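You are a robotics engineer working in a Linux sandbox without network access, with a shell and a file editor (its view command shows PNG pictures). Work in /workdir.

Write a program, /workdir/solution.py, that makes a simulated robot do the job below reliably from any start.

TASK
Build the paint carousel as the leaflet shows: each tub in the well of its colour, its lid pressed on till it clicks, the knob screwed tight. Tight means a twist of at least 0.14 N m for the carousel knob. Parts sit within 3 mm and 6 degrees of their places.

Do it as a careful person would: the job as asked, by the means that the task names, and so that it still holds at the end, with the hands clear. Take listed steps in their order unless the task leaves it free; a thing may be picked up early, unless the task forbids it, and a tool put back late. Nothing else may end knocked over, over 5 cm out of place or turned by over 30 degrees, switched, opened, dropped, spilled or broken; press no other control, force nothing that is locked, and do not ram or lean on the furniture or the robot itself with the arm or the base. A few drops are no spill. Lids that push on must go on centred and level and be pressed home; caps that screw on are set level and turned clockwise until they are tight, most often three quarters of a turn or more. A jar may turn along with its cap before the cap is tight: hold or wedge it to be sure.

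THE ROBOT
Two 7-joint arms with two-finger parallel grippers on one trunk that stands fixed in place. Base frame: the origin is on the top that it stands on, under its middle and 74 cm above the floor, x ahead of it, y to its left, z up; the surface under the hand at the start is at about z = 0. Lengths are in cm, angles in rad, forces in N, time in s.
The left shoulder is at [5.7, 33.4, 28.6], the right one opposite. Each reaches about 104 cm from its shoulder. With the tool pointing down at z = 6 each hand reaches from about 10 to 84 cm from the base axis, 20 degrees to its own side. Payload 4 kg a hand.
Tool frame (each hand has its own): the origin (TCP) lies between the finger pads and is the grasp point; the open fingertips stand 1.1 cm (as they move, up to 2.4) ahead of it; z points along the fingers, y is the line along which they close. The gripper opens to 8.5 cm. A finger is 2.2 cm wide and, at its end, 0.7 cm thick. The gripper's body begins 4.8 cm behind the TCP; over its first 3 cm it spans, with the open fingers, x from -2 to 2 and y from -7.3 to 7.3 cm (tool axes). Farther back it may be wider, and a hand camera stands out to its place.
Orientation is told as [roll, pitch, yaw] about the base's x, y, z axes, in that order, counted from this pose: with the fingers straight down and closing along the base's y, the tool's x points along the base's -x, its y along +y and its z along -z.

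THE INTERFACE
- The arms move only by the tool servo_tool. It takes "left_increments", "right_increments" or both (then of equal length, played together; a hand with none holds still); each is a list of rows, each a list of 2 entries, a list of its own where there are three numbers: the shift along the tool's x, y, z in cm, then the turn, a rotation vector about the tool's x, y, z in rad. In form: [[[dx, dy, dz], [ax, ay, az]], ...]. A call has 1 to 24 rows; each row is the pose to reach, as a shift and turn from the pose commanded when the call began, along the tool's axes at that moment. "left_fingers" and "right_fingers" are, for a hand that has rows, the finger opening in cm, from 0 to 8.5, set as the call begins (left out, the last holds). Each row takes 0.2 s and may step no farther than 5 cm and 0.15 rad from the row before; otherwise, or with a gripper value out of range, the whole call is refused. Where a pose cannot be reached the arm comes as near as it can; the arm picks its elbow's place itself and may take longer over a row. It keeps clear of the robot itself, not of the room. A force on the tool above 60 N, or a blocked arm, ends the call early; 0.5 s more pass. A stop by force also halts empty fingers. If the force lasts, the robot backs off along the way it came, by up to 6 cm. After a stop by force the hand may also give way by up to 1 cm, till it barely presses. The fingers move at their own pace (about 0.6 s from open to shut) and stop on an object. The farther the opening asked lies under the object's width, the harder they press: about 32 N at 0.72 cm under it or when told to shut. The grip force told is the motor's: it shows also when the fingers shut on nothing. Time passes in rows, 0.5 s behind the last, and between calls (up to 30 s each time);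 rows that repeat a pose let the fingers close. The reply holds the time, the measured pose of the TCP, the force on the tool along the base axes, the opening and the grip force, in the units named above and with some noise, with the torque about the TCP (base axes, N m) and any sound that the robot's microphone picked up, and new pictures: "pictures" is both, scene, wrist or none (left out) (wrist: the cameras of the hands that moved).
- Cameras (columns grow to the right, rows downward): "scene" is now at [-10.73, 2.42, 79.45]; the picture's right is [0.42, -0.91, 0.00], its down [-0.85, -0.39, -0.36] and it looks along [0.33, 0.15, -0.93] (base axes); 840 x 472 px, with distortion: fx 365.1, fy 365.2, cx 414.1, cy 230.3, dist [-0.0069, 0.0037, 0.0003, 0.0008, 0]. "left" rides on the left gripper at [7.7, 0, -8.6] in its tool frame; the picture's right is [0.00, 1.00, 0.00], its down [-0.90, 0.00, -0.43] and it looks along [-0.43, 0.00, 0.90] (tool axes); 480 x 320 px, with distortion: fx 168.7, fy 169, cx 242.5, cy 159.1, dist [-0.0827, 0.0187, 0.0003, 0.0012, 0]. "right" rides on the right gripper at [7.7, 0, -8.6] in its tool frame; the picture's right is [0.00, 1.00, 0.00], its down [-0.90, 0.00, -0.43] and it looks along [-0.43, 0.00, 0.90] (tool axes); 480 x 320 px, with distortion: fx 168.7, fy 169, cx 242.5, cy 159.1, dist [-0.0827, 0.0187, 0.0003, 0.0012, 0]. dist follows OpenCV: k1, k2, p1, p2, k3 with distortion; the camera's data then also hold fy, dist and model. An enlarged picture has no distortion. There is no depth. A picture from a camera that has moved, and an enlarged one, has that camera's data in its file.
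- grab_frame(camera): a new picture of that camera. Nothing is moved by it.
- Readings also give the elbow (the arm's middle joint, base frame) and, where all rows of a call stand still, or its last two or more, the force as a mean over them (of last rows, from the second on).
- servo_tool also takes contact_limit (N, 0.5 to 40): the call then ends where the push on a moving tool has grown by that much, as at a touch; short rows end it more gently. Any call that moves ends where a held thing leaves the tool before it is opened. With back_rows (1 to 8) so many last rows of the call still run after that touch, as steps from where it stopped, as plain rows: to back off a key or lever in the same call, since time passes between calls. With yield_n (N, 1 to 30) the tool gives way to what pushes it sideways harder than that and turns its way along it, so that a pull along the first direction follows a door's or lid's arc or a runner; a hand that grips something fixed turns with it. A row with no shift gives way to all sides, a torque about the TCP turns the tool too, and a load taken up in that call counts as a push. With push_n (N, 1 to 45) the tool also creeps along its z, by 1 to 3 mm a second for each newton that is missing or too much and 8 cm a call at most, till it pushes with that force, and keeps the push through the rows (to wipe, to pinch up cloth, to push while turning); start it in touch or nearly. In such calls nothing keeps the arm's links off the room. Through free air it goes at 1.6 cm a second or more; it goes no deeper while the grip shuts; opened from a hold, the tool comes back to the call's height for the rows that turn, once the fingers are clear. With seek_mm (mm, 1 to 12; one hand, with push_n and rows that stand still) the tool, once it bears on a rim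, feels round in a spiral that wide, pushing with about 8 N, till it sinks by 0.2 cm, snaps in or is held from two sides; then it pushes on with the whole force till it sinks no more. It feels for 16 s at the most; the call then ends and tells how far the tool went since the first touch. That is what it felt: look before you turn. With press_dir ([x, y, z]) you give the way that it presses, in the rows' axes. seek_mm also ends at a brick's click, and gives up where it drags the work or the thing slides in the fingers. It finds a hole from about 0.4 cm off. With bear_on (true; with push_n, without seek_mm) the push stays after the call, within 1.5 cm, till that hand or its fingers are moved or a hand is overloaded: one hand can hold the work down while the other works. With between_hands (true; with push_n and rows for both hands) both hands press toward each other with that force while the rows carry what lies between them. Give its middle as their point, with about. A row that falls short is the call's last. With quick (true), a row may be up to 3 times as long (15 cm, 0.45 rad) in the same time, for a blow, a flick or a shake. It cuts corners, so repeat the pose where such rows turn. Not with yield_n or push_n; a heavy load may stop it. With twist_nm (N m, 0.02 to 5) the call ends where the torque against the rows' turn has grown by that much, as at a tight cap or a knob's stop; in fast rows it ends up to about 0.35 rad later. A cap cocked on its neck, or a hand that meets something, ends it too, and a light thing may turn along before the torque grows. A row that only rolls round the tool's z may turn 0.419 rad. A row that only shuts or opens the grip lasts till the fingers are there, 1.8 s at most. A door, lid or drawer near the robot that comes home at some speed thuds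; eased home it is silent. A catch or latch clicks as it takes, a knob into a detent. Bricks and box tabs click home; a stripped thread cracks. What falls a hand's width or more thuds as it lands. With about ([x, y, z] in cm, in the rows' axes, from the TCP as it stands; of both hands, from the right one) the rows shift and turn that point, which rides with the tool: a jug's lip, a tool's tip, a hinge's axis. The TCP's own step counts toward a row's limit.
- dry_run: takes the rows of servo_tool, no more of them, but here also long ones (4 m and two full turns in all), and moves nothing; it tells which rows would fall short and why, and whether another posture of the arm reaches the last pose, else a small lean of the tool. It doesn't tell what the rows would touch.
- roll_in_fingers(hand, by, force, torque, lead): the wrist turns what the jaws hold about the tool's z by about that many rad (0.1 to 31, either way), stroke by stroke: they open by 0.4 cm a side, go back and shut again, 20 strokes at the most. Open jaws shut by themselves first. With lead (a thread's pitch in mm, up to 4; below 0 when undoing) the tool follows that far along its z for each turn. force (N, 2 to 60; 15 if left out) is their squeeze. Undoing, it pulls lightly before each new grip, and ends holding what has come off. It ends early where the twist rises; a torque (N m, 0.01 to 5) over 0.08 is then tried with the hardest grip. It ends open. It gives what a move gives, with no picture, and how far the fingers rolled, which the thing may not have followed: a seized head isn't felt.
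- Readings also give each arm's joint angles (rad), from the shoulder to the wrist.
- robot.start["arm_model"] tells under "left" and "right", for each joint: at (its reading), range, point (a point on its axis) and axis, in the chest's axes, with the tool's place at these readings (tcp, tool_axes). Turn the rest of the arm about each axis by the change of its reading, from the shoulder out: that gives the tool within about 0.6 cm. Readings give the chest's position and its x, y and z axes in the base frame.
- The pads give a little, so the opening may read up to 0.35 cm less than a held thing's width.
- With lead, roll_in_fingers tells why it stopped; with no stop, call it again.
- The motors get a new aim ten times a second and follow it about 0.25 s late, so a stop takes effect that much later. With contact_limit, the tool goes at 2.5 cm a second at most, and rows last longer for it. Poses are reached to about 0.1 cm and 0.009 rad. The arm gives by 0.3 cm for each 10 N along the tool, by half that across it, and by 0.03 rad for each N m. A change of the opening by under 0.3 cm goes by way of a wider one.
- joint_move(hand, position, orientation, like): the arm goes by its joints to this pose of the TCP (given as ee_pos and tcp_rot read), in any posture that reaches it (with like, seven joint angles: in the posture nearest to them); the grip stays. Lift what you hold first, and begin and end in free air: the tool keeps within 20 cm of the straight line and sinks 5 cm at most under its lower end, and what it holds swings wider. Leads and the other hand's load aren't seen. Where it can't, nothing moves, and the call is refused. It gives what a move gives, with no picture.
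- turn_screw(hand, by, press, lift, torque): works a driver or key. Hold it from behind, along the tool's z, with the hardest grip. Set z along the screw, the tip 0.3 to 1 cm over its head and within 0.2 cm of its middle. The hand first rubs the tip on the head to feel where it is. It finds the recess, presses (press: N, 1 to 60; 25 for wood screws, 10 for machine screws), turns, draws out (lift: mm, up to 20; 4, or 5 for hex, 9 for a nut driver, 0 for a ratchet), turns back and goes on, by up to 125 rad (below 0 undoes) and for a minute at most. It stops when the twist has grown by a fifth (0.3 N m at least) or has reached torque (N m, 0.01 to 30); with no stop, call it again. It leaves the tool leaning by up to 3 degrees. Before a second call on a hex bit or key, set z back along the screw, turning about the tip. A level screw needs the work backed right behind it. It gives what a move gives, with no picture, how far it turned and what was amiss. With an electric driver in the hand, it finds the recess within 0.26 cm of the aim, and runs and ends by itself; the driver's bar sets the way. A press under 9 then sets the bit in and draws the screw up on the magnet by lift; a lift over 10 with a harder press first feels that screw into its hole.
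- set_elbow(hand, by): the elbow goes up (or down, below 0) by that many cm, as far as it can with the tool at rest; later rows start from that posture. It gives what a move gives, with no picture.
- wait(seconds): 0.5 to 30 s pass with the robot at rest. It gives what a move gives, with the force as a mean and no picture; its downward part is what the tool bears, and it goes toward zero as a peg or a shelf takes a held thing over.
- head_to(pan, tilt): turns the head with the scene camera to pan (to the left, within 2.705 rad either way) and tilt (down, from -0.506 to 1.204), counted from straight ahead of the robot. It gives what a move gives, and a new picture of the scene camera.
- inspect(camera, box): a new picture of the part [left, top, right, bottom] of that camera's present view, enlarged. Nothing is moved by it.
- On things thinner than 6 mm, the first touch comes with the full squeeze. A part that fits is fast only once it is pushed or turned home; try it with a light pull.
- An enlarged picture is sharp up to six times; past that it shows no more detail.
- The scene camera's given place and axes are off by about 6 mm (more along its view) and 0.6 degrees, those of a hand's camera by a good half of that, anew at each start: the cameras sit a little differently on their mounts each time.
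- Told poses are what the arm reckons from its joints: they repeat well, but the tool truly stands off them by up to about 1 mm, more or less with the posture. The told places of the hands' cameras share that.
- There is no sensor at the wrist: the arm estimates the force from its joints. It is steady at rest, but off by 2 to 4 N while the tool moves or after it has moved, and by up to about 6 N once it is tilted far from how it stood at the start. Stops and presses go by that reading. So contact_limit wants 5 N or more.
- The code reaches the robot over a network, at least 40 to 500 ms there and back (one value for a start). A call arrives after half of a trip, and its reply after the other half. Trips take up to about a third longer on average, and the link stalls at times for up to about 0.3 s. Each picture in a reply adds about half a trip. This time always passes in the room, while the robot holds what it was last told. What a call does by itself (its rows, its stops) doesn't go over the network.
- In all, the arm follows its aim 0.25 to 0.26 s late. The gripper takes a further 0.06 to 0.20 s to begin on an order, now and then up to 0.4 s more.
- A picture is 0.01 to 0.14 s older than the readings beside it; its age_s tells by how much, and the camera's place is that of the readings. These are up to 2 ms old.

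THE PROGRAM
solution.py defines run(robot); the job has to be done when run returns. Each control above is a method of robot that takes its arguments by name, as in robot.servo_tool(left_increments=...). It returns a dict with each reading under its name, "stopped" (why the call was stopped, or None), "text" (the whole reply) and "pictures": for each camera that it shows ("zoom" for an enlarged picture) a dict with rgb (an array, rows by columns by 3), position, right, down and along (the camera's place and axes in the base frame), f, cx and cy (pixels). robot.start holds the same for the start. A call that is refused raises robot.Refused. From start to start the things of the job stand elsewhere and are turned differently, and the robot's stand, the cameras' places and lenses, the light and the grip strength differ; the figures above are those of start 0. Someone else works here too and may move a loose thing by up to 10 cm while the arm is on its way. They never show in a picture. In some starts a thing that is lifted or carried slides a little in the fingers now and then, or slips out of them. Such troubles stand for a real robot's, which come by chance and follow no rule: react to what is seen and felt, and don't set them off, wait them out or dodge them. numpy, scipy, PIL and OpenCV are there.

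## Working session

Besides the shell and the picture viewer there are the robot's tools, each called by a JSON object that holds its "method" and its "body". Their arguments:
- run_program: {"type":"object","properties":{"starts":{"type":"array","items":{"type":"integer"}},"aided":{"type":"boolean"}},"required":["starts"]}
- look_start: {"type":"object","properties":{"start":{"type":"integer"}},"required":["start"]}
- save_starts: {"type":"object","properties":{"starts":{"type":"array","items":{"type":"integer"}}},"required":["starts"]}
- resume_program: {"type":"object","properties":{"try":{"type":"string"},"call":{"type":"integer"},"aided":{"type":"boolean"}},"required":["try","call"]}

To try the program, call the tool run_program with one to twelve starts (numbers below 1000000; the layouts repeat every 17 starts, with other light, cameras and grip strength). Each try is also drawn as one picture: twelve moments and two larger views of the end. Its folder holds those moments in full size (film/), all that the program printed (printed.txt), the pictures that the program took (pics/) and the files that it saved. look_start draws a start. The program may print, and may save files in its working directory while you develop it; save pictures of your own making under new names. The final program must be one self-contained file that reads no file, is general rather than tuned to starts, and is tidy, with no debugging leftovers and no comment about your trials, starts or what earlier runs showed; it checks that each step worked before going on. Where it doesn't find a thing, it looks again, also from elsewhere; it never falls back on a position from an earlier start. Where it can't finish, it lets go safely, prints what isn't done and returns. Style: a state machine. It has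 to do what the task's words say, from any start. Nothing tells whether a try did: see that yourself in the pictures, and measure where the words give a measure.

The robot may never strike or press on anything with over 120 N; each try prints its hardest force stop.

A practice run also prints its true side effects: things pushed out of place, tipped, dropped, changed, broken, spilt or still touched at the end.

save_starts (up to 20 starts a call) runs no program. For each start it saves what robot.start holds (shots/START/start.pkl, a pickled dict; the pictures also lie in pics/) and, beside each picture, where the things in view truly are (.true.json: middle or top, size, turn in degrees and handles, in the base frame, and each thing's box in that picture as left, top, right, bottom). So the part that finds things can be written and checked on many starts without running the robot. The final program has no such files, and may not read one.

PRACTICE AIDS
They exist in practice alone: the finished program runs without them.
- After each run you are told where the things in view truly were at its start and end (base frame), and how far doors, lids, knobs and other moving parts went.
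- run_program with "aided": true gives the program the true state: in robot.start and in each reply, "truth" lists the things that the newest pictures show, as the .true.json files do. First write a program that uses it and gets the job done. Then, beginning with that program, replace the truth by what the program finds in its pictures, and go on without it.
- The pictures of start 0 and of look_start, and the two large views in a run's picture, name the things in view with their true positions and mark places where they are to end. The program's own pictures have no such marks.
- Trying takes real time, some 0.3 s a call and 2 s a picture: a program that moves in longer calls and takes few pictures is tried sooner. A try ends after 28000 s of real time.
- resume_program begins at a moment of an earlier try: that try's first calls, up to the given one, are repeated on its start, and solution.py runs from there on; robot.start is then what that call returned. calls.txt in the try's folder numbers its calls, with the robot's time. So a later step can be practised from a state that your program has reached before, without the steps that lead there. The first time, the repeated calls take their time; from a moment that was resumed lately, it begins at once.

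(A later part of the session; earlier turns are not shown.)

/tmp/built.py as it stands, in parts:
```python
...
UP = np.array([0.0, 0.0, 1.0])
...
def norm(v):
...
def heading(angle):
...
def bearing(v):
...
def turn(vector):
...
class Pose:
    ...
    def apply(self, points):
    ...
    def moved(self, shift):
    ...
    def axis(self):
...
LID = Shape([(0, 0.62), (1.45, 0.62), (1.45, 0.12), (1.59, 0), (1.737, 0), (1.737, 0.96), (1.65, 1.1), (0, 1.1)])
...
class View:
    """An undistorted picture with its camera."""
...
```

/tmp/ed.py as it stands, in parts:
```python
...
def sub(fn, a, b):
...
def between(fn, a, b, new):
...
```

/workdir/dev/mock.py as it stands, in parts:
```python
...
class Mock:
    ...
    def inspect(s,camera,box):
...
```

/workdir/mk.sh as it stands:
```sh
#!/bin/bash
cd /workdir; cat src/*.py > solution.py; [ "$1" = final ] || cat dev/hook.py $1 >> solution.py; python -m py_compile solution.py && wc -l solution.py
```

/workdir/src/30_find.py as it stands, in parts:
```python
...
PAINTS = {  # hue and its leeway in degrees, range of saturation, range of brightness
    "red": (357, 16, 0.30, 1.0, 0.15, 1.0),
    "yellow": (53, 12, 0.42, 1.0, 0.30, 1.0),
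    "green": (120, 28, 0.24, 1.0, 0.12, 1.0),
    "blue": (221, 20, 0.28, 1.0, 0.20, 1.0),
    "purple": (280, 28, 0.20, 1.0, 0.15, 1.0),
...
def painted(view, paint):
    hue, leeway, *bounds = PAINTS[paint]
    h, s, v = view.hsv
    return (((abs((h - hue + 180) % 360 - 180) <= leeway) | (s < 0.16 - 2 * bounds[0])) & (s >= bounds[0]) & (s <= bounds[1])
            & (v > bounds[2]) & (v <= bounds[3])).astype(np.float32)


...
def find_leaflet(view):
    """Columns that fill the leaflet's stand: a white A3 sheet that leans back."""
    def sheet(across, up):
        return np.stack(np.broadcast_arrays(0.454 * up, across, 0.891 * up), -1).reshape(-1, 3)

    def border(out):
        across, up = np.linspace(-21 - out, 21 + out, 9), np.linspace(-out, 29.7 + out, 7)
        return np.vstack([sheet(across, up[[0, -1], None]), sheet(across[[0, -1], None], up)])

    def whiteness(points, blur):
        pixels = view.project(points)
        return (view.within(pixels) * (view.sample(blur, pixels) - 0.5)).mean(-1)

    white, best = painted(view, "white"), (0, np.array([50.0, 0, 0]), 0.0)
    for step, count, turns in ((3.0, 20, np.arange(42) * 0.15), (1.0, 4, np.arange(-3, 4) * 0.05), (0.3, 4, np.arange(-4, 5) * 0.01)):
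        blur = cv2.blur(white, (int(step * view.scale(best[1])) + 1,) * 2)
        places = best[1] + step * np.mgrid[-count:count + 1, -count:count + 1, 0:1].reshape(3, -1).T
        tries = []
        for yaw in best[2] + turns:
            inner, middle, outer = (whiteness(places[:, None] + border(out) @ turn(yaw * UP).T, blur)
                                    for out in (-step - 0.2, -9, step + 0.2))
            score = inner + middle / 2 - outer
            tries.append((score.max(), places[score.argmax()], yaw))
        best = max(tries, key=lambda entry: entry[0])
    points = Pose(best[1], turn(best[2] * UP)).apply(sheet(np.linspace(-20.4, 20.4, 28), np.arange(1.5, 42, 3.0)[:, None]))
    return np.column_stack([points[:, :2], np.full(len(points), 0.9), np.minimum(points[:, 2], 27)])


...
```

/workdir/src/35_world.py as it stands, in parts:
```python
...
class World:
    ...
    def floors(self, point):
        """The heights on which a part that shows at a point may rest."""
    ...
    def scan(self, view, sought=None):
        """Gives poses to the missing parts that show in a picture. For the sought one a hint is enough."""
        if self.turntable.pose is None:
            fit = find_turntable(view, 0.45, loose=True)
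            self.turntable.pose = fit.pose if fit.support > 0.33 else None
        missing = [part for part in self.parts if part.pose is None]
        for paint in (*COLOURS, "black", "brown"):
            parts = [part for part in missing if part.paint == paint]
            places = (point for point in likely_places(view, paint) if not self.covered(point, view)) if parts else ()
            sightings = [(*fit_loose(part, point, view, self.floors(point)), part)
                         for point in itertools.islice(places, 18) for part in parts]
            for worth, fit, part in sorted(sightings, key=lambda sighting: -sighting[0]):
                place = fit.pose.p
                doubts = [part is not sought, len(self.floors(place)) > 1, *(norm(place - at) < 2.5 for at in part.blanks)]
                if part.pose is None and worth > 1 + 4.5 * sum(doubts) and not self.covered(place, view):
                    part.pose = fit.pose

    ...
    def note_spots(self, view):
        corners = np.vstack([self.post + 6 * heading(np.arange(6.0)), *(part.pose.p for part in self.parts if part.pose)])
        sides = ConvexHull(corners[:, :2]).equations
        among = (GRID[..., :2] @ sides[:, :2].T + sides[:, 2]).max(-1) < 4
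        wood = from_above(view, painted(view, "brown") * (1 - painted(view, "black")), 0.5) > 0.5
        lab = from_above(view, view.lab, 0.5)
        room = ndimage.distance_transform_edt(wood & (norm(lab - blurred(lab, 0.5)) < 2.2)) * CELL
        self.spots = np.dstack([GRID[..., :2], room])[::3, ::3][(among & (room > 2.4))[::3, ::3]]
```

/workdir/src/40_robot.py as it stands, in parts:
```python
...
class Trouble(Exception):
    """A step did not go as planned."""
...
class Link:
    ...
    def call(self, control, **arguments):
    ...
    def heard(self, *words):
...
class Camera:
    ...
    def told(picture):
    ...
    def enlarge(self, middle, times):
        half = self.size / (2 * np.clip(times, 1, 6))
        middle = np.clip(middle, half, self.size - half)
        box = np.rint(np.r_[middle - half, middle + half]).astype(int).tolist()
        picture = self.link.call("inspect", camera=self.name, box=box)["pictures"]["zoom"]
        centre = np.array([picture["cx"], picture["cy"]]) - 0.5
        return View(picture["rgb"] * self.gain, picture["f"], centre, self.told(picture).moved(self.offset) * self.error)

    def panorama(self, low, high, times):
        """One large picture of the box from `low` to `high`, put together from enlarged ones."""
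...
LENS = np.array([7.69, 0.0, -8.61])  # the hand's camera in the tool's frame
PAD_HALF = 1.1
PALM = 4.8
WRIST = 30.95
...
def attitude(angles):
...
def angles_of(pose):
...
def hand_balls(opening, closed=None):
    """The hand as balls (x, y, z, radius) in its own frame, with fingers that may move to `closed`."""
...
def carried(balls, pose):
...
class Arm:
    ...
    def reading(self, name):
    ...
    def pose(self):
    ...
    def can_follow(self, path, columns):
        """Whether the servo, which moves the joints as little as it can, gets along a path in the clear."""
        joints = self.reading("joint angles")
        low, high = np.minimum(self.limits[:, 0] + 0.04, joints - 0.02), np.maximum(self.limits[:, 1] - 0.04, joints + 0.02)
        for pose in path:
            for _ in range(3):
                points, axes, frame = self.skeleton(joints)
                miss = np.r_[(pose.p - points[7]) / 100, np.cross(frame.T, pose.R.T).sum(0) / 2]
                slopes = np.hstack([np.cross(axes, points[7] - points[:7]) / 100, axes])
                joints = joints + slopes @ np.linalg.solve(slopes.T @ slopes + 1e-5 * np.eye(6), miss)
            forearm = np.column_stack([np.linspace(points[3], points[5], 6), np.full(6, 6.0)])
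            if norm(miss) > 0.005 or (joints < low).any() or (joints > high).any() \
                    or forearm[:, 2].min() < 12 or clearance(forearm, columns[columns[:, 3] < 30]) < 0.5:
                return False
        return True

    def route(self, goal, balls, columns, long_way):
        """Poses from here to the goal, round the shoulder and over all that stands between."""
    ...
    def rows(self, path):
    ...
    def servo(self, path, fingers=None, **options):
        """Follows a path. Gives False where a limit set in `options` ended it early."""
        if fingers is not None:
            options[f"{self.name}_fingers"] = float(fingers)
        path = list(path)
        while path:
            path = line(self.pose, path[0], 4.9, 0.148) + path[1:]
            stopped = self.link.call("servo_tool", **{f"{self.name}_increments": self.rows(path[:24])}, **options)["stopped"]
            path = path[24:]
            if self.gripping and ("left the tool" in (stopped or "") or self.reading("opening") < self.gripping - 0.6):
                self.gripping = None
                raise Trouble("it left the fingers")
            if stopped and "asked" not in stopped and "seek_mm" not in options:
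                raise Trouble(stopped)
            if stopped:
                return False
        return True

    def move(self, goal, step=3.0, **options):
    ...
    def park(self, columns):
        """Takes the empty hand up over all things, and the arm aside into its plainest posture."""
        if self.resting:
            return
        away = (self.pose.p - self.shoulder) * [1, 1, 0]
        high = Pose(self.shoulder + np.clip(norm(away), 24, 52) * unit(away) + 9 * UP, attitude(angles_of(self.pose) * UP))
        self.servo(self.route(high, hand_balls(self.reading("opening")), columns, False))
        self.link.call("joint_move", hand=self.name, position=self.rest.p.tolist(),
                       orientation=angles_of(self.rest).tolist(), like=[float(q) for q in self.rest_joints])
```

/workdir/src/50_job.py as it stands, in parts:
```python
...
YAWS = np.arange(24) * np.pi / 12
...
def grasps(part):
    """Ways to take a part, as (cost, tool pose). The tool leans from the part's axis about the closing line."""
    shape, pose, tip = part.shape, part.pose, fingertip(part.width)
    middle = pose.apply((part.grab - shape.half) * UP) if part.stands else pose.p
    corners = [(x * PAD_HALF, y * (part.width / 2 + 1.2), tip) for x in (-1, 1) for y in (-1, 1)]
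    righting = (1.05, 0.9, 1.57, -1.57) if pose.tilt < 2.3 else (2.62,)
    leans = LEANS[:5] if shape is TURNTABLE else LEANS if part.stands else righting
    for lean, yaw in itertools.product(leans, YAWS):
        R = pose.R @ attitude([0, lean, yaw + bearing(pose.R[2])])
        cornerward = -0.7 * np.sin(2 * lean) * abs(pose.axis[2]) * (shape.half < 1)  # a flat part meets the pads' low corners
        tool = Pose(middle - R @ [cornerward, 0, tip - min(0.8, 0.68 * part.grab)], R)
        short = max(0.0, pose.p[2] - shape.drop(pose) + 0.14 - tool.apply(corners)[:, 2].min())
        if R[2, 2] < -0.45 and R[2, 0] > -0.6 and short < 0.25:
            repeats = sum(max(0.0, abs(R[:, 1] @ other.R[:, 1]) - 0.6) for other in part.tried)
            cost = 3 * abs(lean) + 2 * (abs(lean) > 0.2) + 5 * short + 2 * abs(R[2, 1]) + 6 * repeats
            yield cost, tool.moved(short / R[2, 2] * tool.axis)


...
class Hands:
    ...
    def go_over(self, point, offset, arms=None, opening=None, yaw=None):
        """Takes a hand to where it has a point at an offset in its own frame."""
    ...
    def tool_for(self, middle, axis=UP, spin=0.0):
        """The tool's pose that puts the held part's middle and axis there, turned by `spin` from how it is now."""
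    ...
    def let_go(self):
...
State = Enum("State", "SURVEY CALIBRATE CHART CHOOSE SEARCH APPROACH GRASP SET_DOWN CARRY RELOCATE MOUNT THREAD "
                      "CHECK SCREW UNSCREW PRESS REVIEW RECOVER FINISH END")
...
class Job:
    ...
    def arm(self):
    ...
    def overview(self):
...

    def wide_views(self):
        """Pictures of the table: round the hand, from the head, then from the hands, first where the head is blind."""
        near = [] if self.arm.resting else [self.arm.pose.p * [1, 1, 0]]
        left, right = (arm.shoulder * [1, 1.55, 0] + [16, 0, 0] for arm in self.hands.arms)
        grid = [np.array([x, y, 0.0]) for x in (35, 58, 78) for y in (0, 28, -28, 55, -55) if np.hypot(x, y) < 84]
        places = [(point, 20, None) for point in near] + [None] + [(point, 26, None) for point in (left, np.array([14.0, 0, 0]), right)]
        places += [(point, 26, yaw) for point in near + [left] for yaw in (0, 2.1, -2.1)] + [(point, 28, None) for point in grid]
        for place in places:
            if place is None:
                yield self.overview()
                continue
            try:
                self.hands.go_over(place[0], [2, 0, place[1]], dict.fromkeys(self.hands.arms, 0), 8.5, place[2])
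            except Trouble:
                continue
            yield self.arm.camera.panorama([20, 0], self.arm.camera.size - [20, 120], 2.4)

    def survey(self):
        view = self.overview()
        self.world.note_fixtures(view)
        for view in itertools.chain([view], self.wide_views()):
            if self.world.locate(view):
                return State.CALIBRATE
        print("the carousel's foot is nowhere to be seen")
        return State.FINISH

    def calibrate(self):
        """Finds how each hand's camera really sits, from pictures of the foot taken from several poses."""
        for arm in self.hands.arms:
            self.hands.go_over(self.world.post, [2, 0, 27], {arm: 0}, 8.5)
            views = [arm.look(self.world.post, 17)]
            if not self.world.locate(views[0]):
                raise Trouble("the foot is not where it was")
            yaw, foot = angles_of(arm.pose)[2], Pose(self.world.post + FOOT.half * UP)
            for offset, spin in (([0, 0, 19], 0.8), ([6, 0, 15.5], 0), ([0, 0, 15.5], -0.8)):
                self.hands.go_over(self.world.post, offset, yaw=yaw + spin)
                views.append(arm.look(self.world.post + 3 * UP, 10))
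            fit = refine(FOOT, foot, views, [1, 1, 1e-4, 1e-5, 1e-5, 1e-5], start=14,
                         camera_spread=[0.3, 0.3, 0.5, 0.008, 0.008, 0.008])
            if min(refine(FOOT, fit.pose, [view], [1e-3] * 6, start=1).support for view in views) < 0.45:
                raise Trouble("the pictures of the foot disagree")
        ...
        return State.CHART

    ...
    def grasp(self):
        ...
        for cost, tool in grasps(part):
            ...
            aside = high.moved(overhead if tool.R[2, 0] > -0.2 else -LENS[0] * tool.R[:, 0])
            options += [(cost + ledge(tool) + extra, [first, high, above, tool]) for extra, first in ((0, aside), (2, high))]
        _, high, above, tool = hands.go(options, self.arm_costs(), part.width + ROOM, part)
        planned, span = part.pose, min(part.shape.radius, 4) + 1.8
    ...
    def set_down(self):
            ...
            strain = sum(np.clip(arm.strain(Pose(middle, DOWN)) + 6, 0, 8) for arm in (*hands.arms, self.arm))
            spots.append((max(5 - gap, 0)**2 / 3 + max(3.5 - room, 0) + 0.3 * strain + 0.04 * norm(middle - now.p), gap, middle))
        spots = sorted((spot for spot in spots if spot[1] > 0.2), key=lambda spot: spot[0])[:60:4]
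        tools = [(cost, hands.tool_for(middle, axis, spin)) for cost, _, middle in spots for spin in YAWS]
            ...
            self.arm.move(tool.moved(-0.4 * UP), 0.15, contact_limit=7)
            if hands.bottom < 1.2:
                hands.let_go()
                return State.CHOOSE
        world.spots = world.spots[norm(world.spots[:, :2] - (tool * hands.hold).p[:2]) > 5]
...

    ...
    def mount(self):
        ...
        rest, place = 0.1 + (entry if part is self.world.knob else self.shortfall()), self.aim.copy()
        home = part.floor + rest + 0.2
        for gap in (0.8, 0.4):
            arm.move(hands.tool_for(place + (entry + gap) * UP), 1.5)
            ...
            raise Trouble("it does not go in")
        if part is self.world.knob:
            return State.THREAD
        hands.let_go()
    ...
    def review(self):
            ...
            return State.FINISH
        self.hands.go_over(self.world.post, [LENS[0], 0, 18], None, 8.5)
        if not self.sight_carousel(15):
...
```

```bash
cd /workdir; sed -n 1,75p runs/021_start33/log.txt | cut -c1-220; python dev/aim.py 021 2>&1 | tail -40
```

```text
[0] SURVEY bearing ring 
[20]     locate v1 1 [40.01  7.71  0.  ]
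[20] CALIBRATE bearing ring 
[27]     at left [39.21  5.89 27.06] [ 0.    0.01 -2.09] q [ 0.2  0.4 -0.6  1.6  0.2  1.3 -2. ]
[27]     locate v2 1 [40.91  6.75  0.  ]
[29]     at left [40.94  6.78 18.99] [-0.01 -0.01 -1.31] q [ 0.3  0.5 -0.4  1.7  0.2  1.  -2.7]
[31]     at left [37.93  1.5  15.5 ] [ 0.   0.  -2.1] q [ 0.4  0.6 -0.6  1.7  0.4  1.  -2.2]
[34]     at left [40.91  6.8  15.56] [ 0.   -0.   -2.88] q [ 0.1  0.6 -0.8  1.8  0.5  1.  -1.4]
[47]     at right [39.6   8.51 27.  ] [-0.  -0.   2.1] q [ 0.5  0.7 -0.7  1.2  0.4  1.4 -2.2]
[47]     locate v6 1 [40.83  6.91  0.  ]
[49]     at right [40.86  6.86 19.06] [ 0.   -0.    2.88] q [ 0.4  0.8 -0.9  1.4  0.6  1.3 -1.6]
[52]     at right [37.82 12.1  15.49] [0.  0.  2.1] q [ 0.6  0.8 -0.7  1.3  0.5  1.2 -2.4]
[54]     at right [40.8   6.92 15.41] [ 0.   -0.01  1.31] q [ 0.6  0.7 -0.4  1.4  0.3  1.1 -2.9]
[54]     supports [0.78, 0.78, 0.8, 0.78, 0.86, 0.75, 0.81, 0.7, 0.7, 0.8, 0.82, 0.82, 0.71, 0.85]
[54] CHART bearing ring 
[67]     scan v10 missing ['knob']
[67]     supports [0.74, 0.74, 0.74, 0.74]
[67] SEARCH knob 
[91]     scan v11 missing []
[91] APPROACH bearing ring [25.14  8.69  0.35] t1.7
[103]     at right [25.21  8.72 10.35] [ 0.  -0.   2.1] q [ 0.8  0.6 -0.5  1.7  0.4  0.8 -2.5]
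[103]     fit v12 bearing ring 20.8 0.73 [25.13  8.73  0.5 ] t0.4 true ([25.2, 8.7, 0.6], 0, 58.0)
[103]     fit v12 carrying grip 3.4 0.37 [25.56  7.51  3.96] t24.8 true ([33.7, 18.6, 1.8], 0, 162.0)
[103] GRASP bearing ring 
[114]     at right [30.4  14.17  9.4 ] [0.   0.   0.79] q [ 0.5  1.2 -1.4  1.5  1.2  1.5  2. ]
[121]     took [ 0.07 -0.    1.92] t179.6 3.32 31.4
[123]     supports [0.74, 0.74, 0.76]
[123] CARRY bearing ring 
[125]     at right [45.97 12.41 15.86] [ 0.   -0.    0.79] q [ 0.4  1.2 -1.4  1.1  1.2  1.6  2.5]
[125]     locate v15 1 [40.63  6.86  0.  ]
[127]     hold v17 [-0.02  0.01  1.95] t179.6 mis [-0.09  0.01  0.03] true [ 0.03 -0.04  1.95]
[127]     supports [0.77, 0.77, 0.57, 0.74, 0.74, 0.74, 0.41, 0.74, 0.74]
[127] MOUNT bearing ring [40.58  6.87  2.35]
[133]       call servo {'contact_limit': 7} stopped in row 17 (right hand): the force on the tool change  [40.56, 6.9, 12.42] F [-1.0, -1.1, -2.3] T [-0.14, -0.04, 0.07] 
[154]       call servo {'push_n': 7, 'seek_mm': 4} None  [40.36, 6.36, 6.26] F [-2.9, -4.1, 5.5] T [0.32, -0.1, 0.26] 
[157] CHECK bearing ring 
[160]     sits v18 False [40.37  6.41  2.33] t0.2 true ([40.4, 6.4, 2.4], 0, 62.0)
[160]     locate v19 1 [40.39  6.45  0.  ]
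[160]     sits v20 True [40.39  6.41  2.31] t0.4 true ([40.4, 6.4, 2.4], 0, 62.0)
[160]     supports [0.49, 0.49, 0.78, 0.77, 0.49, 0.49]
[160] APPROACH turntable [38.95 49.69  2.25] t3.3
[174]     at left [38.94 49.69 12.21] [-0.    0.   -2.09] q [-0.6  0.4 -0.2  2.   0.1  0.7 -0.7]
[174]     supports [0.65, 0.64, 0.64, 0.64]
[174] GRASP turntable 
[176]     at left [35.09 42.41 12.03] [ 0.03 -0.05 -2.11] q [-0.6  0.3 -0.2  2.2  0.   0.6 -0.7]
[182]     took [0.04 0.   2.47] t180.0 3.19 35.6
[184]     supports [0.38, 0.61, 0.58]
[184] CARRY turntable 
[189]     at left [34.97 -2.65 17.68] [ 0.   -0.   -2.11] q [ 0.7  0.5 -0.3  1.7  0.2  1.  -2.1]
[189]     locate v24 1 [40.36  6.41  0.  ]
[191]     hold v26 [0.06 0.02 2.49] t179.8 mis [0.02 0.02 0.02] true [-0.01  0.01  2.38]
[191]     supports [0.77, 0.76, 0.45, 0.49, 0.49, 0.24, 0.16, 0.14, 0.16]
[191] MOUNT turntable [40.37  6.4   4.7 ]
[210]       call servo {'contact_limit': 7} stopped in row 23 (left hand): the force on the tool changed  [40.35, 6.34, 7.53] F [0.3, -2.1, 0.6] T [0.18, -0.08, 0.19] 
[226]       call servo {'push_n': 7, 'seek_mm': 4} None  [40.25, 6.48, 7.49] F [-13.6, -4.4, 7.8] T [0.05, 0.0, 0.06] 
[244]       call servo {'push_n': 7, 'seek_mm': 4} None  [39.98, 6.55, 7.48] F [9.2, -1.7, 5.3] T [0.13, 0.16, 0.11] 
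[247] CHECK turntable 
[249]     sits v27 True [40.07  6.67  4.65] t0.2 true ([40.1, 6.7, 4.7], 0, 75.0)
[249]     supports [0.65, 0.65, 0.65, 0.65]
[249] APPROACH carrying grip [33.64 18.63  1.65] t0.2
[251]     at left [33.68 18.65 11.69] [-0.    0.01 -2.09] q [ 0.4  0.3 -0.1  2.2  0.1  0.6 -1.6]
[251]     fit v28 carrying grip 21.5 0.77 [33.64 18.59  1.83] t0.1 true ([33.7, 18.6, 1.8], 0, 162.0)
[251] GRASP carrying grip 
[254]     at left [30.13 11.74 11.7 ] [-0.    0.01 -2.04] q [ 0.6  0.3 -0.1  2.2  0.1  0.6 -1.9]
[260]     took [0.07 0.   1.97] t179.9 2.36 31.3
[262]     supports [0.75, 0.75, 0.8]
[262] CARRY carrying grip 
[266]     at left [36.83 -0.46 17.18] [ 0.   -0.   -2.04] q [ 0.7  0.5 -0.1  1.7  0.1  1.  -2. ]
[266]     locate v31 1 [40.11  6.67  0.  ]
[267]     hold v33 [0.11 0.01 1.93] t179.6 mis [ 0.04  0.01 -0.04] true [0.04 0.03 1.87]
[267]     supports [0.7, 0.56, 0.59, 0.59, 0.38, 0.35, 0.28, 0.27]
[267] MOUNT carrying grip [40.12  6.71  8.3 ]
[281] CHECK carrying grip 
[282]     sits v34 True [40.05  6.75  8.34] t0.1 true ([40.1, 6.7, 8.3], 0, 164.0)
[282]     supports [0.68, 0.68]
runs/021_start33 ringR2 ableL3 gripL0 knobL0 tubL0 tubL0 tubL0 tubL0 tubL0 lidL0 lidL0 lidL0 lidL0 lidL0
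    ('left', False) 3 err xy, hold y, mis x [-0.03  0.    0.02 -0.02] sd [0.06 0.03 0.   0.07]
    ('left', True) 5 err xy, hold y, mis x [-0.    0.03  0.01 -0.03] sd [0.09 0.05 0.   0.04]
    ('right', False) 1 err xy, hold y, mis x [ 0.02  0.02  0.01 -0.09] sd [0. 0. 0. 0.]
runs/021_start34 ringR0 ableR0 gripR2 knobR0 tubR0 tubR0 tubR0 tubR0 tubR0 lidR0 lidR0 lidR0 lidR0 lidR0
    ('right', False) 4 err xy, hold y, mis x [ 0.01 -0.05  0.04  0.01] sd [0.04 0.02 0.   0.04]
    ('right', True) 5 err xy, hold y, mis x [ 0.04 -0.06  0.04  0.  ] sd [0.11 0.02 0.   0.02]
runs/021_start35 ringL1 ableL2 gripR0 knobR0 tubL0 tubR0 tubR0 tubR0 tubR0 lidL0 lidL0 lidR0 lidR0 lidR0
    ('left', False) 2 err xy, hold y, mis x [ 0.07  0.01  0.01 -0.06] sd [0.03 0.   0.   0.02]
    ('left', True) 2 err xy, hold y, mis x [-0.06 -0.    0.01  0.08] sd [0.07 0.04 0.01 0.05]
    ('right', False) 2 err xy, hold y, mis x [ 0.03 -0.06  0.01 -0.03] sd [0.03 0.01 0.   0.02]
    ('right', True) 3 err xy, hold y, mis x [ 0.04  0.02  0.01 -0.04] sd [0.05 0.04 0.   0.02]
runs/021_start36 ringL0 ableL0 gripL2 knobL0 tubR0 tubR0 tubR0 tubL0 tubR0 lidL0 lidL0 lidR0 lidR0 lidR0
    ('left', False) 4 err xy, hold y, mis x [-0.02 -0.02 -0.02  0.01] sd [0.03 0.01 0.   0.02]
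    ('left', True) 2 err xy, hold y, mis x [-0.01  0.   -0.03 -0.06] sd [0.05 0.01 0.   0.05]
    ('right', True) 3 err xy, hold y, mis x [ 0.04  0.06  0.   -0.01] sd [0.01 0.03 0.   0.06]
runs/021_start37 ringR2 ableR4 gripR2 knobL1 tubL0 tubL0 tubL0 tubL0 tubR0 lidL0 lidL0 lidR0 lidR0 lidR0
    ('left', False) 1 err xy, hold y, mis x [-0.1   0.03 -0.04  0.04] sd [0. 0. 0. 0.]
    ('left', True) 2 err xy, hold y, mis x [-0.08 -0.03 -0.04  0.04] sd [0.01 0.01 0.01 0.01]
    ('right', False) 3 err xy, hold y, mis x [ 0.03  0.03  0.   -0.12] sd [0.03 0.01 0.   0.01]
    ('right', True) 3 err xy, hold y, mis x [ 0.1   0.    0.   -0.14] sd [0.01 0.04 0.   0.01]
runs/021_start38 ringL0 ableL2 gripR0 knobR0 tubR0 tubR0 tubR0 tubL0 tubL0 lidR0 lidR0 lidR0 lidL0 lidL0
    ('left', False) 2 err xy, hold y, mis x [ 0.02 -0.05  0.   -0.01] sd [0.01 0.01 0.   0.01]
    ('left', True) 2 err xy, hold y, mis x [ 0.01 -0.03  0.01  0.01] sd [0.   0.01 0.   0.01]
    ('right', False) 2 err xy, hold y, mis x [ 0.04  0.    0.01 -0.05] sd [0.02 0.01 0.   0.03]
    ('right', True) 3 err xy, hold y, mis x [-0.04 -0.02  0.01  0.  ] sd [0.07 0.06 0.   0.01]
runs/021_start39 ringL0 ableL2 gripL2 knobR0 tubR0 tubR0 tubR0 tubR0 tubR0 lidR0 lidR0 lidR0 lidR0 lidR0
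    ('left', False) 3 err xy, hold y, mis x [ 0.03  0.01 -0.05  0.02] sd [0.02 0.02 0.   0.02]
    ('right', False) 1 err xy, hold y, mis x [-0.01  0.01  0.02  0.  ] sd [0. 0. 0. 0.]
    ('right', True) 5 err xy, hold y, mis x [ 0.01 -0.02  0.02  0.02] sd [0.03 0.02 0.   0.01]
runs/021_start40 ringL0 ableL2 gripL2 knobR0 tubR0 tubR0 tubR0 tubR0 tubR0 lidR0 lidR0 lidR0 lidR0 lidR0
    ('left', False) 3 err xy, hold y, mis x [ 0.1  -0.05 -0.02 -0.12] sd [0.06 0.02 0.   0.  ]
    ('right', False) 1 err xy, hold y, mis x [-0.06 -0.04  0.02  0.03] sd [0. 0. 0. 0.]
    ('right', True) 5 err xy, hold y, mis x [ 0.05  0.    0.02 -0.01] sd [0.05 0.06 0.   0.01]
```

```bash
cd /workdir; grep -n "joint_move" runs/021_start36/calls.txt | head -12 | cut -c1-300; sed -n 36,50p runs/021_start36/calls.txt | cut -c1-250; grep -h "TROUBLE" runs/02[01]_*/log.txt | sed 's/^\[[0-9]*\] *!!! TROUBLE //; s/\[.*//' | sed -E 's/(red|yellow|green|blue|purple) //' | sort | uniq -c | sort -rn
```

```text
5:5 10.0 s joint_move
7:7 19.6 s joint_move
31:31 45.1 s joint_move
48:48 82.7 s joint_move
72:72 109.8 s joint_move
88:88 146.0 s joint_move
139:139 211.7 s joint_move
165:165 264.7 s joint_move
186:186 309.6 s joint_move
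298:298 654.5 s joint_move
395:395 786.4 s joint_move
423:423 833.2 s joint_move
36 53.7 s dry_run
37 55.9 s servo_tool
38 56.1 s inspect
39 56.5 s dry_run
40 58.6 s servo_tool
41 58.8 s inspect
42 59.3 s dry_run
43 64.9 s servo_tool
44 69.8 s servo_tool
45 70.1 s inspect
46 72.7 s servo_tool
47 73.8 s servo_tool
48 82.7 s joint_move
49 83.9 s head_to
50 84.3 s inspect
      9 set_down lid something is in the way there 
      8 carry turntable it does not show between the fingers 
      5 approach turntable it is not where it seemed to be 
      3 set_down turntable something is in the way there 
      3 grasp lid it has moved 
      3 calibrate bearing ring the pictures of the foot disagree 
      3 approach tub it is not where it seemed to be 
      2 grasp turntable it has moved 
      2 grasp tub it has moved 
      2 carry tub it left the fingers 
      2 carry lid it left the fingers 
      2 approach lid it is not where it seemed to be 
      2 approach bearing ring it is not where it seemed to be 
      1 grasp lid it left the fingers 
      1 grasp knob the fingers met something 
      1 grasp knob it left the fingers 
      1 grasp carrying grip it has moved 
      1 chart bearing ring joint_move was refused: it found no way there; nothing moved 
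      1 carry turntable it left the fingers 
      1 carry bearing ring it left the fingers 
      1 approach carrying grip it is not where it seemed to be 
```

```bash
cd /workdir; for d in runs/021_*; do echo $d; awk '/\] MOUNT/{f=1; h=$0; n=0; next} /\] (CHECK|THREAD|RECOVER)/{f=0} f{if(n==0)print h; n++; print}' $d/log.txt | sed 's/stopped in row//; s/: the force on the tool change[d ]*//; s/call servo//' | cut -c1-170; done
```

```text
runs/021_start33
[127] MOUNT bearing ring [40.58  6.87  2.35]
[133]        {'contact_limit': 7}  17 (right hand)[40.56, 6.9, 12.42] F [-1.0, -1.1, -2.3] T [-0.14, -0.04, 0.07] 
[154]        {'push_n': 7, 'seek_mm': 4} None  [40.36, 6.36, 6.26] F [-2.9, -4.1, 5.5] T [0.32, -0.1, 0.26] 
[191] MOUNT turntable [40.37  6.4   4.7 ]
[210]        {'contact_limit': 7}  23 (left hand)[40.35, 6.34, 7.53] F [0.3, -2.1, 0.6] T [0.18, -0.08, 0.19] 
[226]        {'push_n': 7, 'seek_mm': 4} None  [40.25, 6.48, 7.49] F [-13.6, -4.4, 7.8] T [0.05, 0.0, 0.06] 
[244]        {'push_n': 7, 'seek_mm': 4} None  [39.98, 6.55, 7.48] F [9.2, -1.7, 5.3] T [0.13, 0.16, 0.11] 
runs/021_start34
[302] MOUNT carrying grip [27.99 22.62  8.3 ]
[308]        {'contact_limit': 7}  17 (right hand)[27.79, 22.51, 13.74] F [0.2, -1.5, 0.6] T [0.21, 0.16, 0.06] 
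[314]        {'push_n': 7, 'seek_mm': 4}  2 (right hand): it sank and bears again, or i  [27.88, 22.5, 10.23] F [-0.2, -0.4, 1.5] T [0.03, 0.16, 0.11] 
runs/021_start35
[110] MOUNT bearing ring [39.23 13.12  2.35]
[126]        {'contact_limit': 7}  12 (left hand)[39.23, 13.09, 6.76] F [2.7, 0.8, 2.3] T [-0.34, 0.19, 0.08] 
[149] MOUNT turntable [39.21 13.08  4.7 ]
[161]        {'contact_limit': 7}  17 (left hand)[39.22, 13.11, 11.14] F [2.7, 2.5, -1.6] T [-0.37, 0.15, 0.04] 
[185]        {'push_n': 7, 'seek_mm': 4} None  [39.23, 13.23, 7.09] F [-6.4, -4.0, 7.2] T [-0.41, -0.17, -0.02] 
runs/021_start36
[378] MOUNT carrying grip [28.93 13.48  8.3 ]
[384]        {'contact_limit': 7}  14 (left hand)[29.04, 13.47, 13.79] F [-1.1, 1.3, -0.2] T [-0.25, -0.25, -0.05] 
[389]        {'push_n': 7, 'seek_mm': 4}  2 (left hand): it sank and bears again, or is  [28.94, 13.5, 10.28] F [0.2, 0.9, -0.6] T [0.03, -0.05, -0.12] 
runs/021_start37
[144] MOUNT bearing ring [35.82  3.68  2.35]
[151]        {'contact_limit': 7}  15 (right hand)[35.98, 3.66, 12.53] F [0.1, -1.5, 0.6] T [0.06, 0.02, -0.01] 
[159]        {'push_n': 7, 'seek_mm': 4}  2 (right hand): it sank and bears again, or i  [35.85, 3.64, 6.22] F [0.8, -0.8, 2.1] T [-0.09, 0.08, 0.12] 
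[189] MOUNT turntable [35.82  3.68  4.7 ]
[195]        {'contact_limit': 7}  10 (right hand)[36.03, 3.69, 14.92] F [0.3, -1.0, -0.9] T [0.02, 0.32, 0.1] 
[199]        {'push_n': 7, 'seek_mm': 4}  2 (right hand): it sank and bears again, or i  [35.95, 3.69, 12.86] F [-0.9, -0.5, -0.6] T [0.27, -0.09, 0.18] 
[201]        {'contact_limit': 7}  4 (right hand)[35.95, 3.7, 12.85] F [0.7, -0.7, -1.5] T [0.2, 0.12, 0.2] 
[210]        {'push_n': 7, 'seek_mm': 4}  2 (right hand): it sank and bears again, or i  [35.87, 3.66, 7.08] F [1.7, 0.2, -0.9] T [-0.07, 0.07, 0.09] 
[239] MOUNT carrying grip [35.83  3.72  8.3 ]
[246]        {'contact_limit': 7}  16 (right hand)[35.93, 3.77, 14.0] F [0.4, -1.8, 1.9] T [0.07, 0.24, 0.09] 
[252]        {'push_n': 7, 'seek_mm': 4}  2 (right hand): it sank and bears again, or i  [35.78, 3.67, 10.43] F [-0.6, -1.4, -0.1] T [-0.02, -0.12, 0.03] 
[322] MOUNT knob [35.74  3.74 11.15]
[328]        {'contact_limit': 7}  4 (left hand)[35.74, 3.64, 13.65] F [0.3, -0.1, -0.1] T [-0.01, -0.09, -0.06] 
runs/021_start38
[220] MOUNT turntable [35.16 22.56  4.7 ]
[231]        {'contact_limit': 7}  11 (left hand)[35.18, 22.55, 11.77] F [2.7, -1.2, -1.9] T [-0.09, 0.21, -0.05] 
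[247]        {'push_n': 7, 'seek_mm': 4}  2 (left hand): it sank and bears again, or is  [35.2, 22.51, 7.08] F [0.9, 0.4, -2.9] T [-0.09, 0.09, 0.01] 
runs/021_start39
[192] MOUNT turntable [38.93 15.05  4.7 ]
[198]        {'contact_limit': 7}  17 (left hand)[39.07, 15.03, 14.19] F [-0.5, -0.9, -0.6] T [-0.12, 0.07, 0.42] 
[206]        {'push_n': 7, 'seek_mm': 4}  2 (left hand): it sank and bears again, or is  [39.0, 15.07, 7.16] F [-0.7, -0.5, -1.1] T [-0.17, -0.05, 0.16] 
[231] MOUNT carrying grip [38.95 15.06  8.3 ]
[236]        {'contact_limit': 7}  16 (left hand)[39.05, 15.03, 13.7] F [-1.6, -0.1, 0.6] T [0.01, 0.03, 0.29] 
[241]        {'push_n': 7, 'seek_mm': 4}  2 (left hand): it sank and bears again, or is  [39.02, 14.99, 10.2] F [-0.7, 0.6, 0.7] T [-0.09, 0.15, 0.47] 
runs/021_start40
[170] MOUNT turntable [34.71 14.63  4.7 ]
[176]        {'contact_limit': 7}  17 (left hand)[34.68, 14.6, 14.18] F [-0.9, 0.0, -2.4] T [-0.04, -0.41, 0.19] 
[185]        {'push_n': 7, 'seek_mm': 4}  2 (left hand): it sank and bears again, or is  [34.63, 14.75, 7.15] F [-0.8, 0.2, -1.7] T [-0.07, -0.37, 0.01] 
[211] MOUNT carrying grip [34.65 14.63  8.3 ]
[217]        {'contact_limit': 7}  17 (left hand)[34.59, 14.5, 13.78] F [-0.1, 0.7, -0.7] T [0.02, -0.18, 0.12] 
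[224]        {'push_n': 7, 'seek_mm': 4}  2 (left hand): it sank and bears again, or is  [34.61, 14.7, 10.23] F [0.7, 1.0, 1.8] T [-0.19, -0.16, 0.22] 
```

```bash
cd /workdir; grep -n -B12 -A3 "TROUBLE check yellow\|TROUBLE review" /tmp/mock/9_2/log.txt | cut -c1-190 | head -90
```

```text
281-[670]     supports [0.8, 0.8, 0.92]
282-[670] CARRY yellow lid 
283-[674]     at left [41.39 17.78 15.9 ] [0.   0.   1.42] q [-0.4  0.7 -1.2  1.9  0.7  1.   0.6]
284-[674]     locate v111 1 [41.94 15.76  0.  ]
285-[676]     hold v113 [-0.16 -0.03  1.91] t179.9 mis [-0.16 -0.03 -0.02] true False
286-[676]     supports [0.46, 0.87, 0.92, 0.92, 0.92, 0.41, 0.43, 0.52]
287-[676] MOUNT yellow lid [40.56 10.23  7.55]
288-[685] CHECK yellow lid 
289-[686]     sits v114 False [40.67 10.03  7.65] t0.1 true None
290-[686]     locate v115 1 [41.95 15.75  0.  ]
291-[686]     sits v116 False [40.67 10.03  7.66] t0.2 true None
292-[686]     fit v117 yellow lid 17.4 0.85 [40.67 10.02  7.68] t0.3 true None
293:[686]   !!! TROUBLE check yellow lid it does not sit in its place [40.5  10.08 17.5 ]
294-[686]     supports [0.85, 0.85, 0.44, 0.85, 0.85, 0.33, 0.28, 0.28, 0.15, 0.26, 0.3, 0.33, 0.27, 0.19, 0.23, 0.3, 0.38, 0.2, 0.27, 0.28, 0.32, 0.4, 0.2, 0.27, 0.28, 0.85, 0.49, 0.24, 0.4
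295-[686] RECOVER yellow lid 
296-[686] APPROACH yellow lid [40.67 10.02  7.68] t0.3
--
302-[702]     supports [0.82, 0.82, 0.9]
303-[702] CARRY yellow lid 
304-[704]     at left [36.28 16.77 15.9 ] [ 0.   -0.    2.11] q [-0.2  0.5 -1.   2.   0.5  0.9 -0. ]
305-[704]     locate v121 1 [41.94 15.75  0.  ]
306-[706]     hold v123 [-0.3  -0.03  1.92] t180.0 mis [-0.3  -0.03 -0.02] true False
307-[706]     supports [0.43, 0.87, 0.92, 0.92, 0.92, 0.38, 0.43, 0.52]
308-[706] MOUNT yellow lid [40.55 10.23  7.55]
309-[714] CHECK yellow lid 
310-[716]     sits v124 False [40.79 10.03  7.64] t0.1 true None
311-[716]     locate v125 1 [41.95 15.75  0.  ]
312-[716]     sits v126 False [40.79 10.03  7.64] t0.1 true None
313-[716]     fit v127 yellow lid 17.3 0.85 [40.79 10.02  7.68] t0.1 true None
314:[716]   !!! TROUBLE check yellow lid it does not sit in its place [40.68  9.96 17.5 ]
315-[716]     supports [0.86, 0.86, 0.43, 0.86, 0.86, 0.33, 0.29, 0.22, 0.18, 0.2, 0.32, 0.24, 0.2, 0.22, 0.16, 0.28, 0.38, 0.17, 0.29, 0.22, 0.29, 0.47, 0.28, 0.27, 0.32, 0.85, 0.46, 0.25, 
316-[716] RECOVER yellow lid 
317-[716] APPROACH yellow lid [40.79 10.02  7.68] t0.1
--
397-[881]     sits v158 True [40.05 20.91  7.63] t0.1 true None
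398-[881]     supports [0.83, 0.83]
399-[881] PRESS purple lid [40.05 20.91  7.63] t0.1
400-[884]     at right [40.05 20.91 11.8 ] [ 0.   -0.    2.09] q [ 0.8  1.  -0.5  0.9  0.5  1.3 -2.3]
401-[890]       call servo {'push_n': 20} None  [40.05 20.91 10.1 ] F [0.0, 0.0, 0.0] T [0, 0, 0] 
402-[890] CHECK purple lid 
403-[892]     sits v159 True [40.05 20.91  7.64] t0.1 true None
404-[892]     supports [0.85, 0.85]
405-[892] REVIEW purple lid 
406-[894]     at right [37.89 22.37 18.  ] [-0.   -0.    2.09] q [ 0.9  1.  -0.5  0.8  0.4  1.4 -2.3]
407-[894]     locate v160 1 [41.76 15.71  0.  ]
408-[894]     sits v161 False [41.43 15.4  11.14] t0.2 true None
409:[894]   !!! TROUBLE review knob it no longer sits in its place [37.89 22.37 18.  ]
410-[894]     supports [0.37, 0.98, 0.98]
411-[894] RECOVER knob 
412-[894] APPROACH knob [41.43 15.4  11.14] t0.2
413-[896]     at right [41.43 15.4  21.14] [-0.   -0.    2.09] q [ 0.7  0.8 -0.6  1.   0.4  1.4 -2.2]
414-[896] CHECK knob 
415-[896]     sits v162 False [41.44 15.39 11.14] t0.1 true None
416-[896]     locate v163 1 [41.76 15.68  0.  ]
417-[896]     sits v164 True [41.44 15.39 11.14] t0.2 true None
418-[896]     supports [0.97, 0.97, 0.41, 0.96, 0.96]
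419-[896] REVIEW knob 
420-[900]     at right [37.92 22.34 18.  ] [-0.   -0.    2.09] q [ 0.9  1.  -0.5  0.8  0.4  1.4 -2.3]
421-[900]     locate v165 1 [41.77 15.71  0.  ]
422-[900]     sits v166 False [41.43 15.4  11.15] t0.0 true None
423:[900]   !!! TROUBLE review knob it no longer sits in its place [37.92 22.34 18.  ]
424-[900]     supports [0.37, 0.98, 0.98]
425-[900] RECOVER knob 
426-[900] APPROACH knob [41.43 15.4  11.15] t0.0
```

```bash
cd /tmp; cat ed.py; cat > p1.py <<'EOF'
from ed import *
between('40_robot.py', '''        if self.resting:
            return
        away =''', '''like=[float(q) for q in self.rest_joints])
''', '''        if self.resting:
            return
        away = (self.pose.p - self.shoulder) * [1, 1, 0]
        level, radius = attitude(angles_of(self.pose) * UP), np.clip(norm(away), 24, 52)
        for angle in np.linspace(bearing(away), bearing(self.rest.p - self.shoulder), 4):
            high = Pose(self.shoulder + radius * heading(angle) + 9 * UP, level)
            self.servo(self.route(high, hand_balls(self.reading("opening")), columns, False))
            with contextlib.suppress(Trouble):
                self.link.call("joint_move", hand=self.name, position=self.rest.p.tolist(),
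                               orientation=angles_of(self.rest).tolist(), like=[float(q) for q in self.rest_joints])
                return
        raise Trouble(f"the {self.name} arm finds no way aside")
''')
EOF
python - <<'EOF'
import inspect,sys
sys.path.insert(0,'/tmp')
import ed
print(inspect.getsource(ed.between))
EOF
cd /workdir; awk 'length>120{print FILENAME": "FNR": "length}' src/*.py
```

```text
import sys
def sub(fn, a, b):
    s=open('/workdir/src/'+fn).read()
    assert s.count(a)==1, (fn, s.count(a), a[:60])
    open('/workdir/src/'+fn,'w').write(s.replace(a,b))
def between(fn, a, b, new):
    s=open('/workdir/src/'+fn).read()
    assert s.count(a)==1, (fn, s.count(a), a)
    i=s.index(a); j=s.index(b,i+1)
    open('/workdir/src/'+fn,'w').write(s[:i]+new+s[j:])
def between(fn, a, b, new):
    s=open('/workdir/src/'+fn).read()
    assert s.count(a)==1, (fn, s.count(a), a)
    i=s.index(a); j=s.index(b,i+1)
    open('/workdir/src/'+fn,'w').write(s[:i]+new+s[j:])

src/30_find.py: 31: 125
src/30_find.py: 164: 134
src/30_find.py: 174: 123
src/35_world.py: 129: 123
src/35_world.py: 137: 122
src/40_robot.py: 57: 121
src/40_robot.py: 195: 124
src/40_robot.py: 265: 125
src/40_robot.py: 301: 123
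src/50_job.py: 18: 126
src/50_job.py: 186: 136
src/50_job.py: 187: 129
src/50_job.py: 241: 122
src/50_job.py: 320: 125
src/50_job.py: 364: 129
```

```bash
cd /tmp; cat > p1.py <<'EOF'
from ed import *
s=open('/workdir/src/40_robot.py').read()
i=s.index('''        high = Pose(self.shoulder + np.clip(norm(away), 24, 52)''')
s=s[:i]+'''        level, radius = attitude(angles_of(self.pose) * UP), np.clip(norm(away), 24, 52)
        for angle in np.linspace(bearing(away), bearing(self.rest.p - self.shoulder), 4):
            high = Pose(self.shoulder + radius * heading(angle) + 9 * UP, level)
            self.servo(self.route(high, hand_balls(self.reading("opening")), columns, False))
            with contextlib.suppress(Trouble):
                self.link.call("joint_move", hand=self.name, position=self.rest.p.tolist(),
                               orientation=angles_of(self.rest).tolist(), like=[float(q) for q in self.rest_joints])
                return
        raise Trouble(f"the {self.name} arm finds no way aside")


'''
open('/workdir/src/40_robot.py','w').write(s)

sub('30_find.py','''    hue, leeway, *bounds = PAINTS[paint]
    h, s, v = view.hsv
    return (((abs((h - hue + 180) % 360 - 180) <= leeway) | (s < 0.16 - 2 * bounds[0])) & (s >= bounds[0]) & (s <= bounds[1])
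            & (v > bounds[2]) & (v <= bounds[3])).astype(np.float32)
''','''    hue, leeway, pale, rich, dark, bright = PAINTS[paint]
    h, s, v = view.hsv
    tinted = (abs((h - hue + 180) % 360 - 180) <= leeway) | (s < 0.16 - 2 * pale)
    return (tinted & (s >= pale) & (s <= rich) & (v > dark) & (v <= bright)).astype(np.float32)
''')
sub('30_find.py','''    for step, count, turns in ((3.0, 20, np.arange(42) * 0.15), (1.0, 4, np.arange(-3, 4) * 0.05), (0.3, 4, np.arange(-4, 5) * 0.01)):
''','''    for step, count, turns in ((3.0, 20, np.arange(42) * 0.15), (1.0, 4, np.arange(-3, 4) * 0.05),
                               (0.3, 4, np.arange(-4, 5) * 0.01)):
''')
sub('30_find.py','''    points = Pose(best[1], turn(best[2] * UP)).apply(sheet(np.linspace(-20.4, 20.4, 28), np.arange(1.5, 42, 3.0)[:, None]))
''','''    stand = Pose(best[1], turn(best[2] * UP))
    points = stand.apply(sheet(np.linspace(-20.4, 20.4, 28), np.arange(1.5, 42, 3.0)[:, None]))
''')
sub('35_world.py','''                doubts = [part is not sought, len(self.floors(place)) > 1, *(norm(place - at) < 2.5 for at in part.blanks)]
''','''                doubts = [part is not sought, len(self.floors(place)) > 1]
                doubts += [norm(place - blank) < 2.5 for blank in part.blanks]
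''')
sub('35_world.py','''        corners = np.vstack([self.post + 6 * heading(np.arange(6.0)), *(part.pose.p for part in self.parts if part.pose)])
        sides = ConvexHull(corners[:, :2]).equations
''','''        """Notes the bare, even wood between the parts."""
        corners = [self.post + 6 * heading(np.arange(6.0)), *(part.pose.p for part in self.parts if part.pose)]
        sides = ConvexHull(np.vstack(corners)[:, :2]).equations
''')
sub('40_robot.py','''        return View(picture["rgb"] * self.gain, picture["f"], centre, self.told(picture).moved(self.offset) * self.error)
''','''        camera = self.told(picture).moved(self.offset) * self.error
        return View(picture["rgb"] * self.gain, picture["f"], centre, camera)
''')
sub('40_robot.py','''        low, high = np.minimum(self.limits[:, 0] + 0.04, joints - 0.02), np.maximum(self.limits[:, 1] - 0.04, joints + 0.02)
''','''        low = np.minimum(self.limits[:, 0] + 0.04, joints - 0.02)
        high = np.maximum(self.limits[:, 1] - 0.04, joints + 0.02)
''')
sub('40_robot.py','''            stopped = self.link.call("servo_tool", **{f"{self.name}_increments": self.rows(path[:24])}, **options)["stopped"]
            path = path[24:]
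''','''            options[f"{self.name}_increments"], path = self.rows(path[:24]), path[24:]
            stopped = self.link.call("servo_tool", **options)["stopped"]
''')
sub('50_job.py','''        cornerward = -0.7 * np.sin(2 * lean) * abs(pose.axis[2]) * (shape.half < 1)  # a flat part meets the pads' low corners
''','''        cornerward = -0.7 * np.sin(2 * lean) * abs(pose.axis[2]) * flat
''')
sub('50_job.py','''    for lean, yaw in itertools.product(leans, YAWS):
''','''    flat = shape.half < 1  # then leaning pads meet it with their low corners
    for lean, yaw in itertools.product(leans, YAWS):
''')
between('50_job.py','''    def wide_views(self):''','''    def survey(self):''','''    def hand_views(self, points, height, yaws=(None,)):
        for point, yaw in itertools.product(points, yaws):
            try:
                self.hands.go_over(point, [2, 0, height], dict.fromkeys(self.hands.arms, 0), WIDE, yaw)
            except Trouble:
                continue
            yield self.arm.camera.panorama([20, 0], self.arm.camera.size - [20, 120], 2.4)

    def wide_views(self):
        """Pictures of the table: round the hand, from the head, where the head is blind, and then all over."""
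        near = [] if self.arm.resting else [self.arm.pose.p * [1, 1, 0]]
        left, right = (arm.shoulder * [1, 1.55, 0] + [16, 0, 0] for arm in self.hands.arms)
        grid = [np.array([x, y, 0.0]) for x in (35, 58, 78) for y in (0, 28, -28, 55, -55) if np.hypot(x, y) < 84]
        yield from self.hand_views(near, 20)
        yield self.overview()
        yield from self.hand_views([left, np.array([14.0, 0, 0]), right], 26)
        yield from self.hand_views(near + [left], 26, (0, 2.1, -2.1))
        yield from self.hand_views(grid, 28)

''')
sub('50_job.py','''[2, 0, 27], {arm: 0}, 8.5)''','''[2, 0, 27], {arm: 0}, WIDE)''')
sub('50_job.py','''[LENS[0], 0, 18], None, 8.5)''','''[LENS[0], 0, 18], None, WIDE)''')
sub('40_robot.py','''PAD_HALF = 1.1
''','''WIDE = 8.5  # the fingers' full opening
PAD_HALF = 1.1
''')
sub('50_job.py','''            options += [(cost + ledge(tool) + extra, [first, high, above, tool]) for extra, first in ((0, aside), (2, high))]
''','''            cost += ledge(tool)
            options += [(cost, [aside, high, above, tool]), (cost + 2, [high, high, above, tool])]
''')
sub('50_job.py','''            spots.append((max(5 - gap, 0)**2 / 3 + max(3.5 - room, 0) + 0.3 * strain + 0.04 * norm(middle - now.p), gap, middle))
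''','''            cost = max(5 - gap, 0)**2 / 3 + max(3.5 - room, 0) + 0.3 * strain + 0.04 * norm(middle - now.p)
            spots.append((cost, gap, middle))
''')
sub('50_job.py','''            if hands.bottom < 1.2:
                hands.let_go()
''','''            fingers = carried(hand_balls(part.width), self.arm.pose)
            if min(hands.bottom, *(fingers[:, 2] - fingers[:, 3] - 0.2)) < 1.2:
                hands.let_go()
''')
between('50_job.py','''        home = part.floor + rest + 0.2
''','''        if part is self.world.knob:
            return State.THREAD''','''        home = part.floor + rest + (0.2 if entry < 1 else 0.8)  # on the post a part finds the last bit by itself
        for gap in (0.8, 0.4):
            arm.move(hands.tool_for(place + (entry + gap) * UP), 1.5)
        for _ in range(5):
            arm.move(hands.tool_for(place + rest * UP), 0.12, contact_limit=7)
            if hands.bottom > max(home, part.floor + entry - 1.6):
                arm.servo([arm.pose] * 2, push_n=7, seek_mm=4)
            elif hands.bottom > home:
                arm.servo([arm.pose] * 8, push_n=7, yield_n=3)
            if hands.bottom < home or (part.shape is LID and self.link.heard("snap", "click")):
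                break
            place[:2] = (arm.pose * hands.hold).p[:2]
        else:
            raise Trouble("it does not go in")
''')
EOF
python p1.py; cd /workdir; ./mk.sh; python - <<'EOF'
import sys; sys.path.insert(0,'dev')
import importlib.util, numpy as np
src=''.join(open(f).read() for f in sorted(__import__('glob').glob('src/*.py')))
g={'__name__':'s'}
import types; m=types.ModuleType('s'); sys.modules['s']=m; exec(src,m.__dict__)
for z in (2.94,2.1):
    p=m.Pose(np.array([0,0,z]),m.attitude([0.02,1.05,1.34]))
    f=m.carried(m.hand_balls(3.5),p); print((f[:,2]-f[:,3]).min())
EOF
grep -n "stopped\|seek\|contact" runs/021_start37/calls.txt | head; grep -n " 19[4-9]\.\| 20[0-2]\." runs/021_start37/calls.txt;  grep -n " 18[6-9]\." runs/021_start37/calls.txt
```

```text
1662 solution.py
0.9180936732254756
0.07809367322547572
103:103 194.8 s servo_tool
104:104 199.2 s servo_tool
105:105 200.8 s servo_tool
98:98 186.6 s inspect
99:99 188.7 s servo_tool
100:100 189.1 s inspect
```

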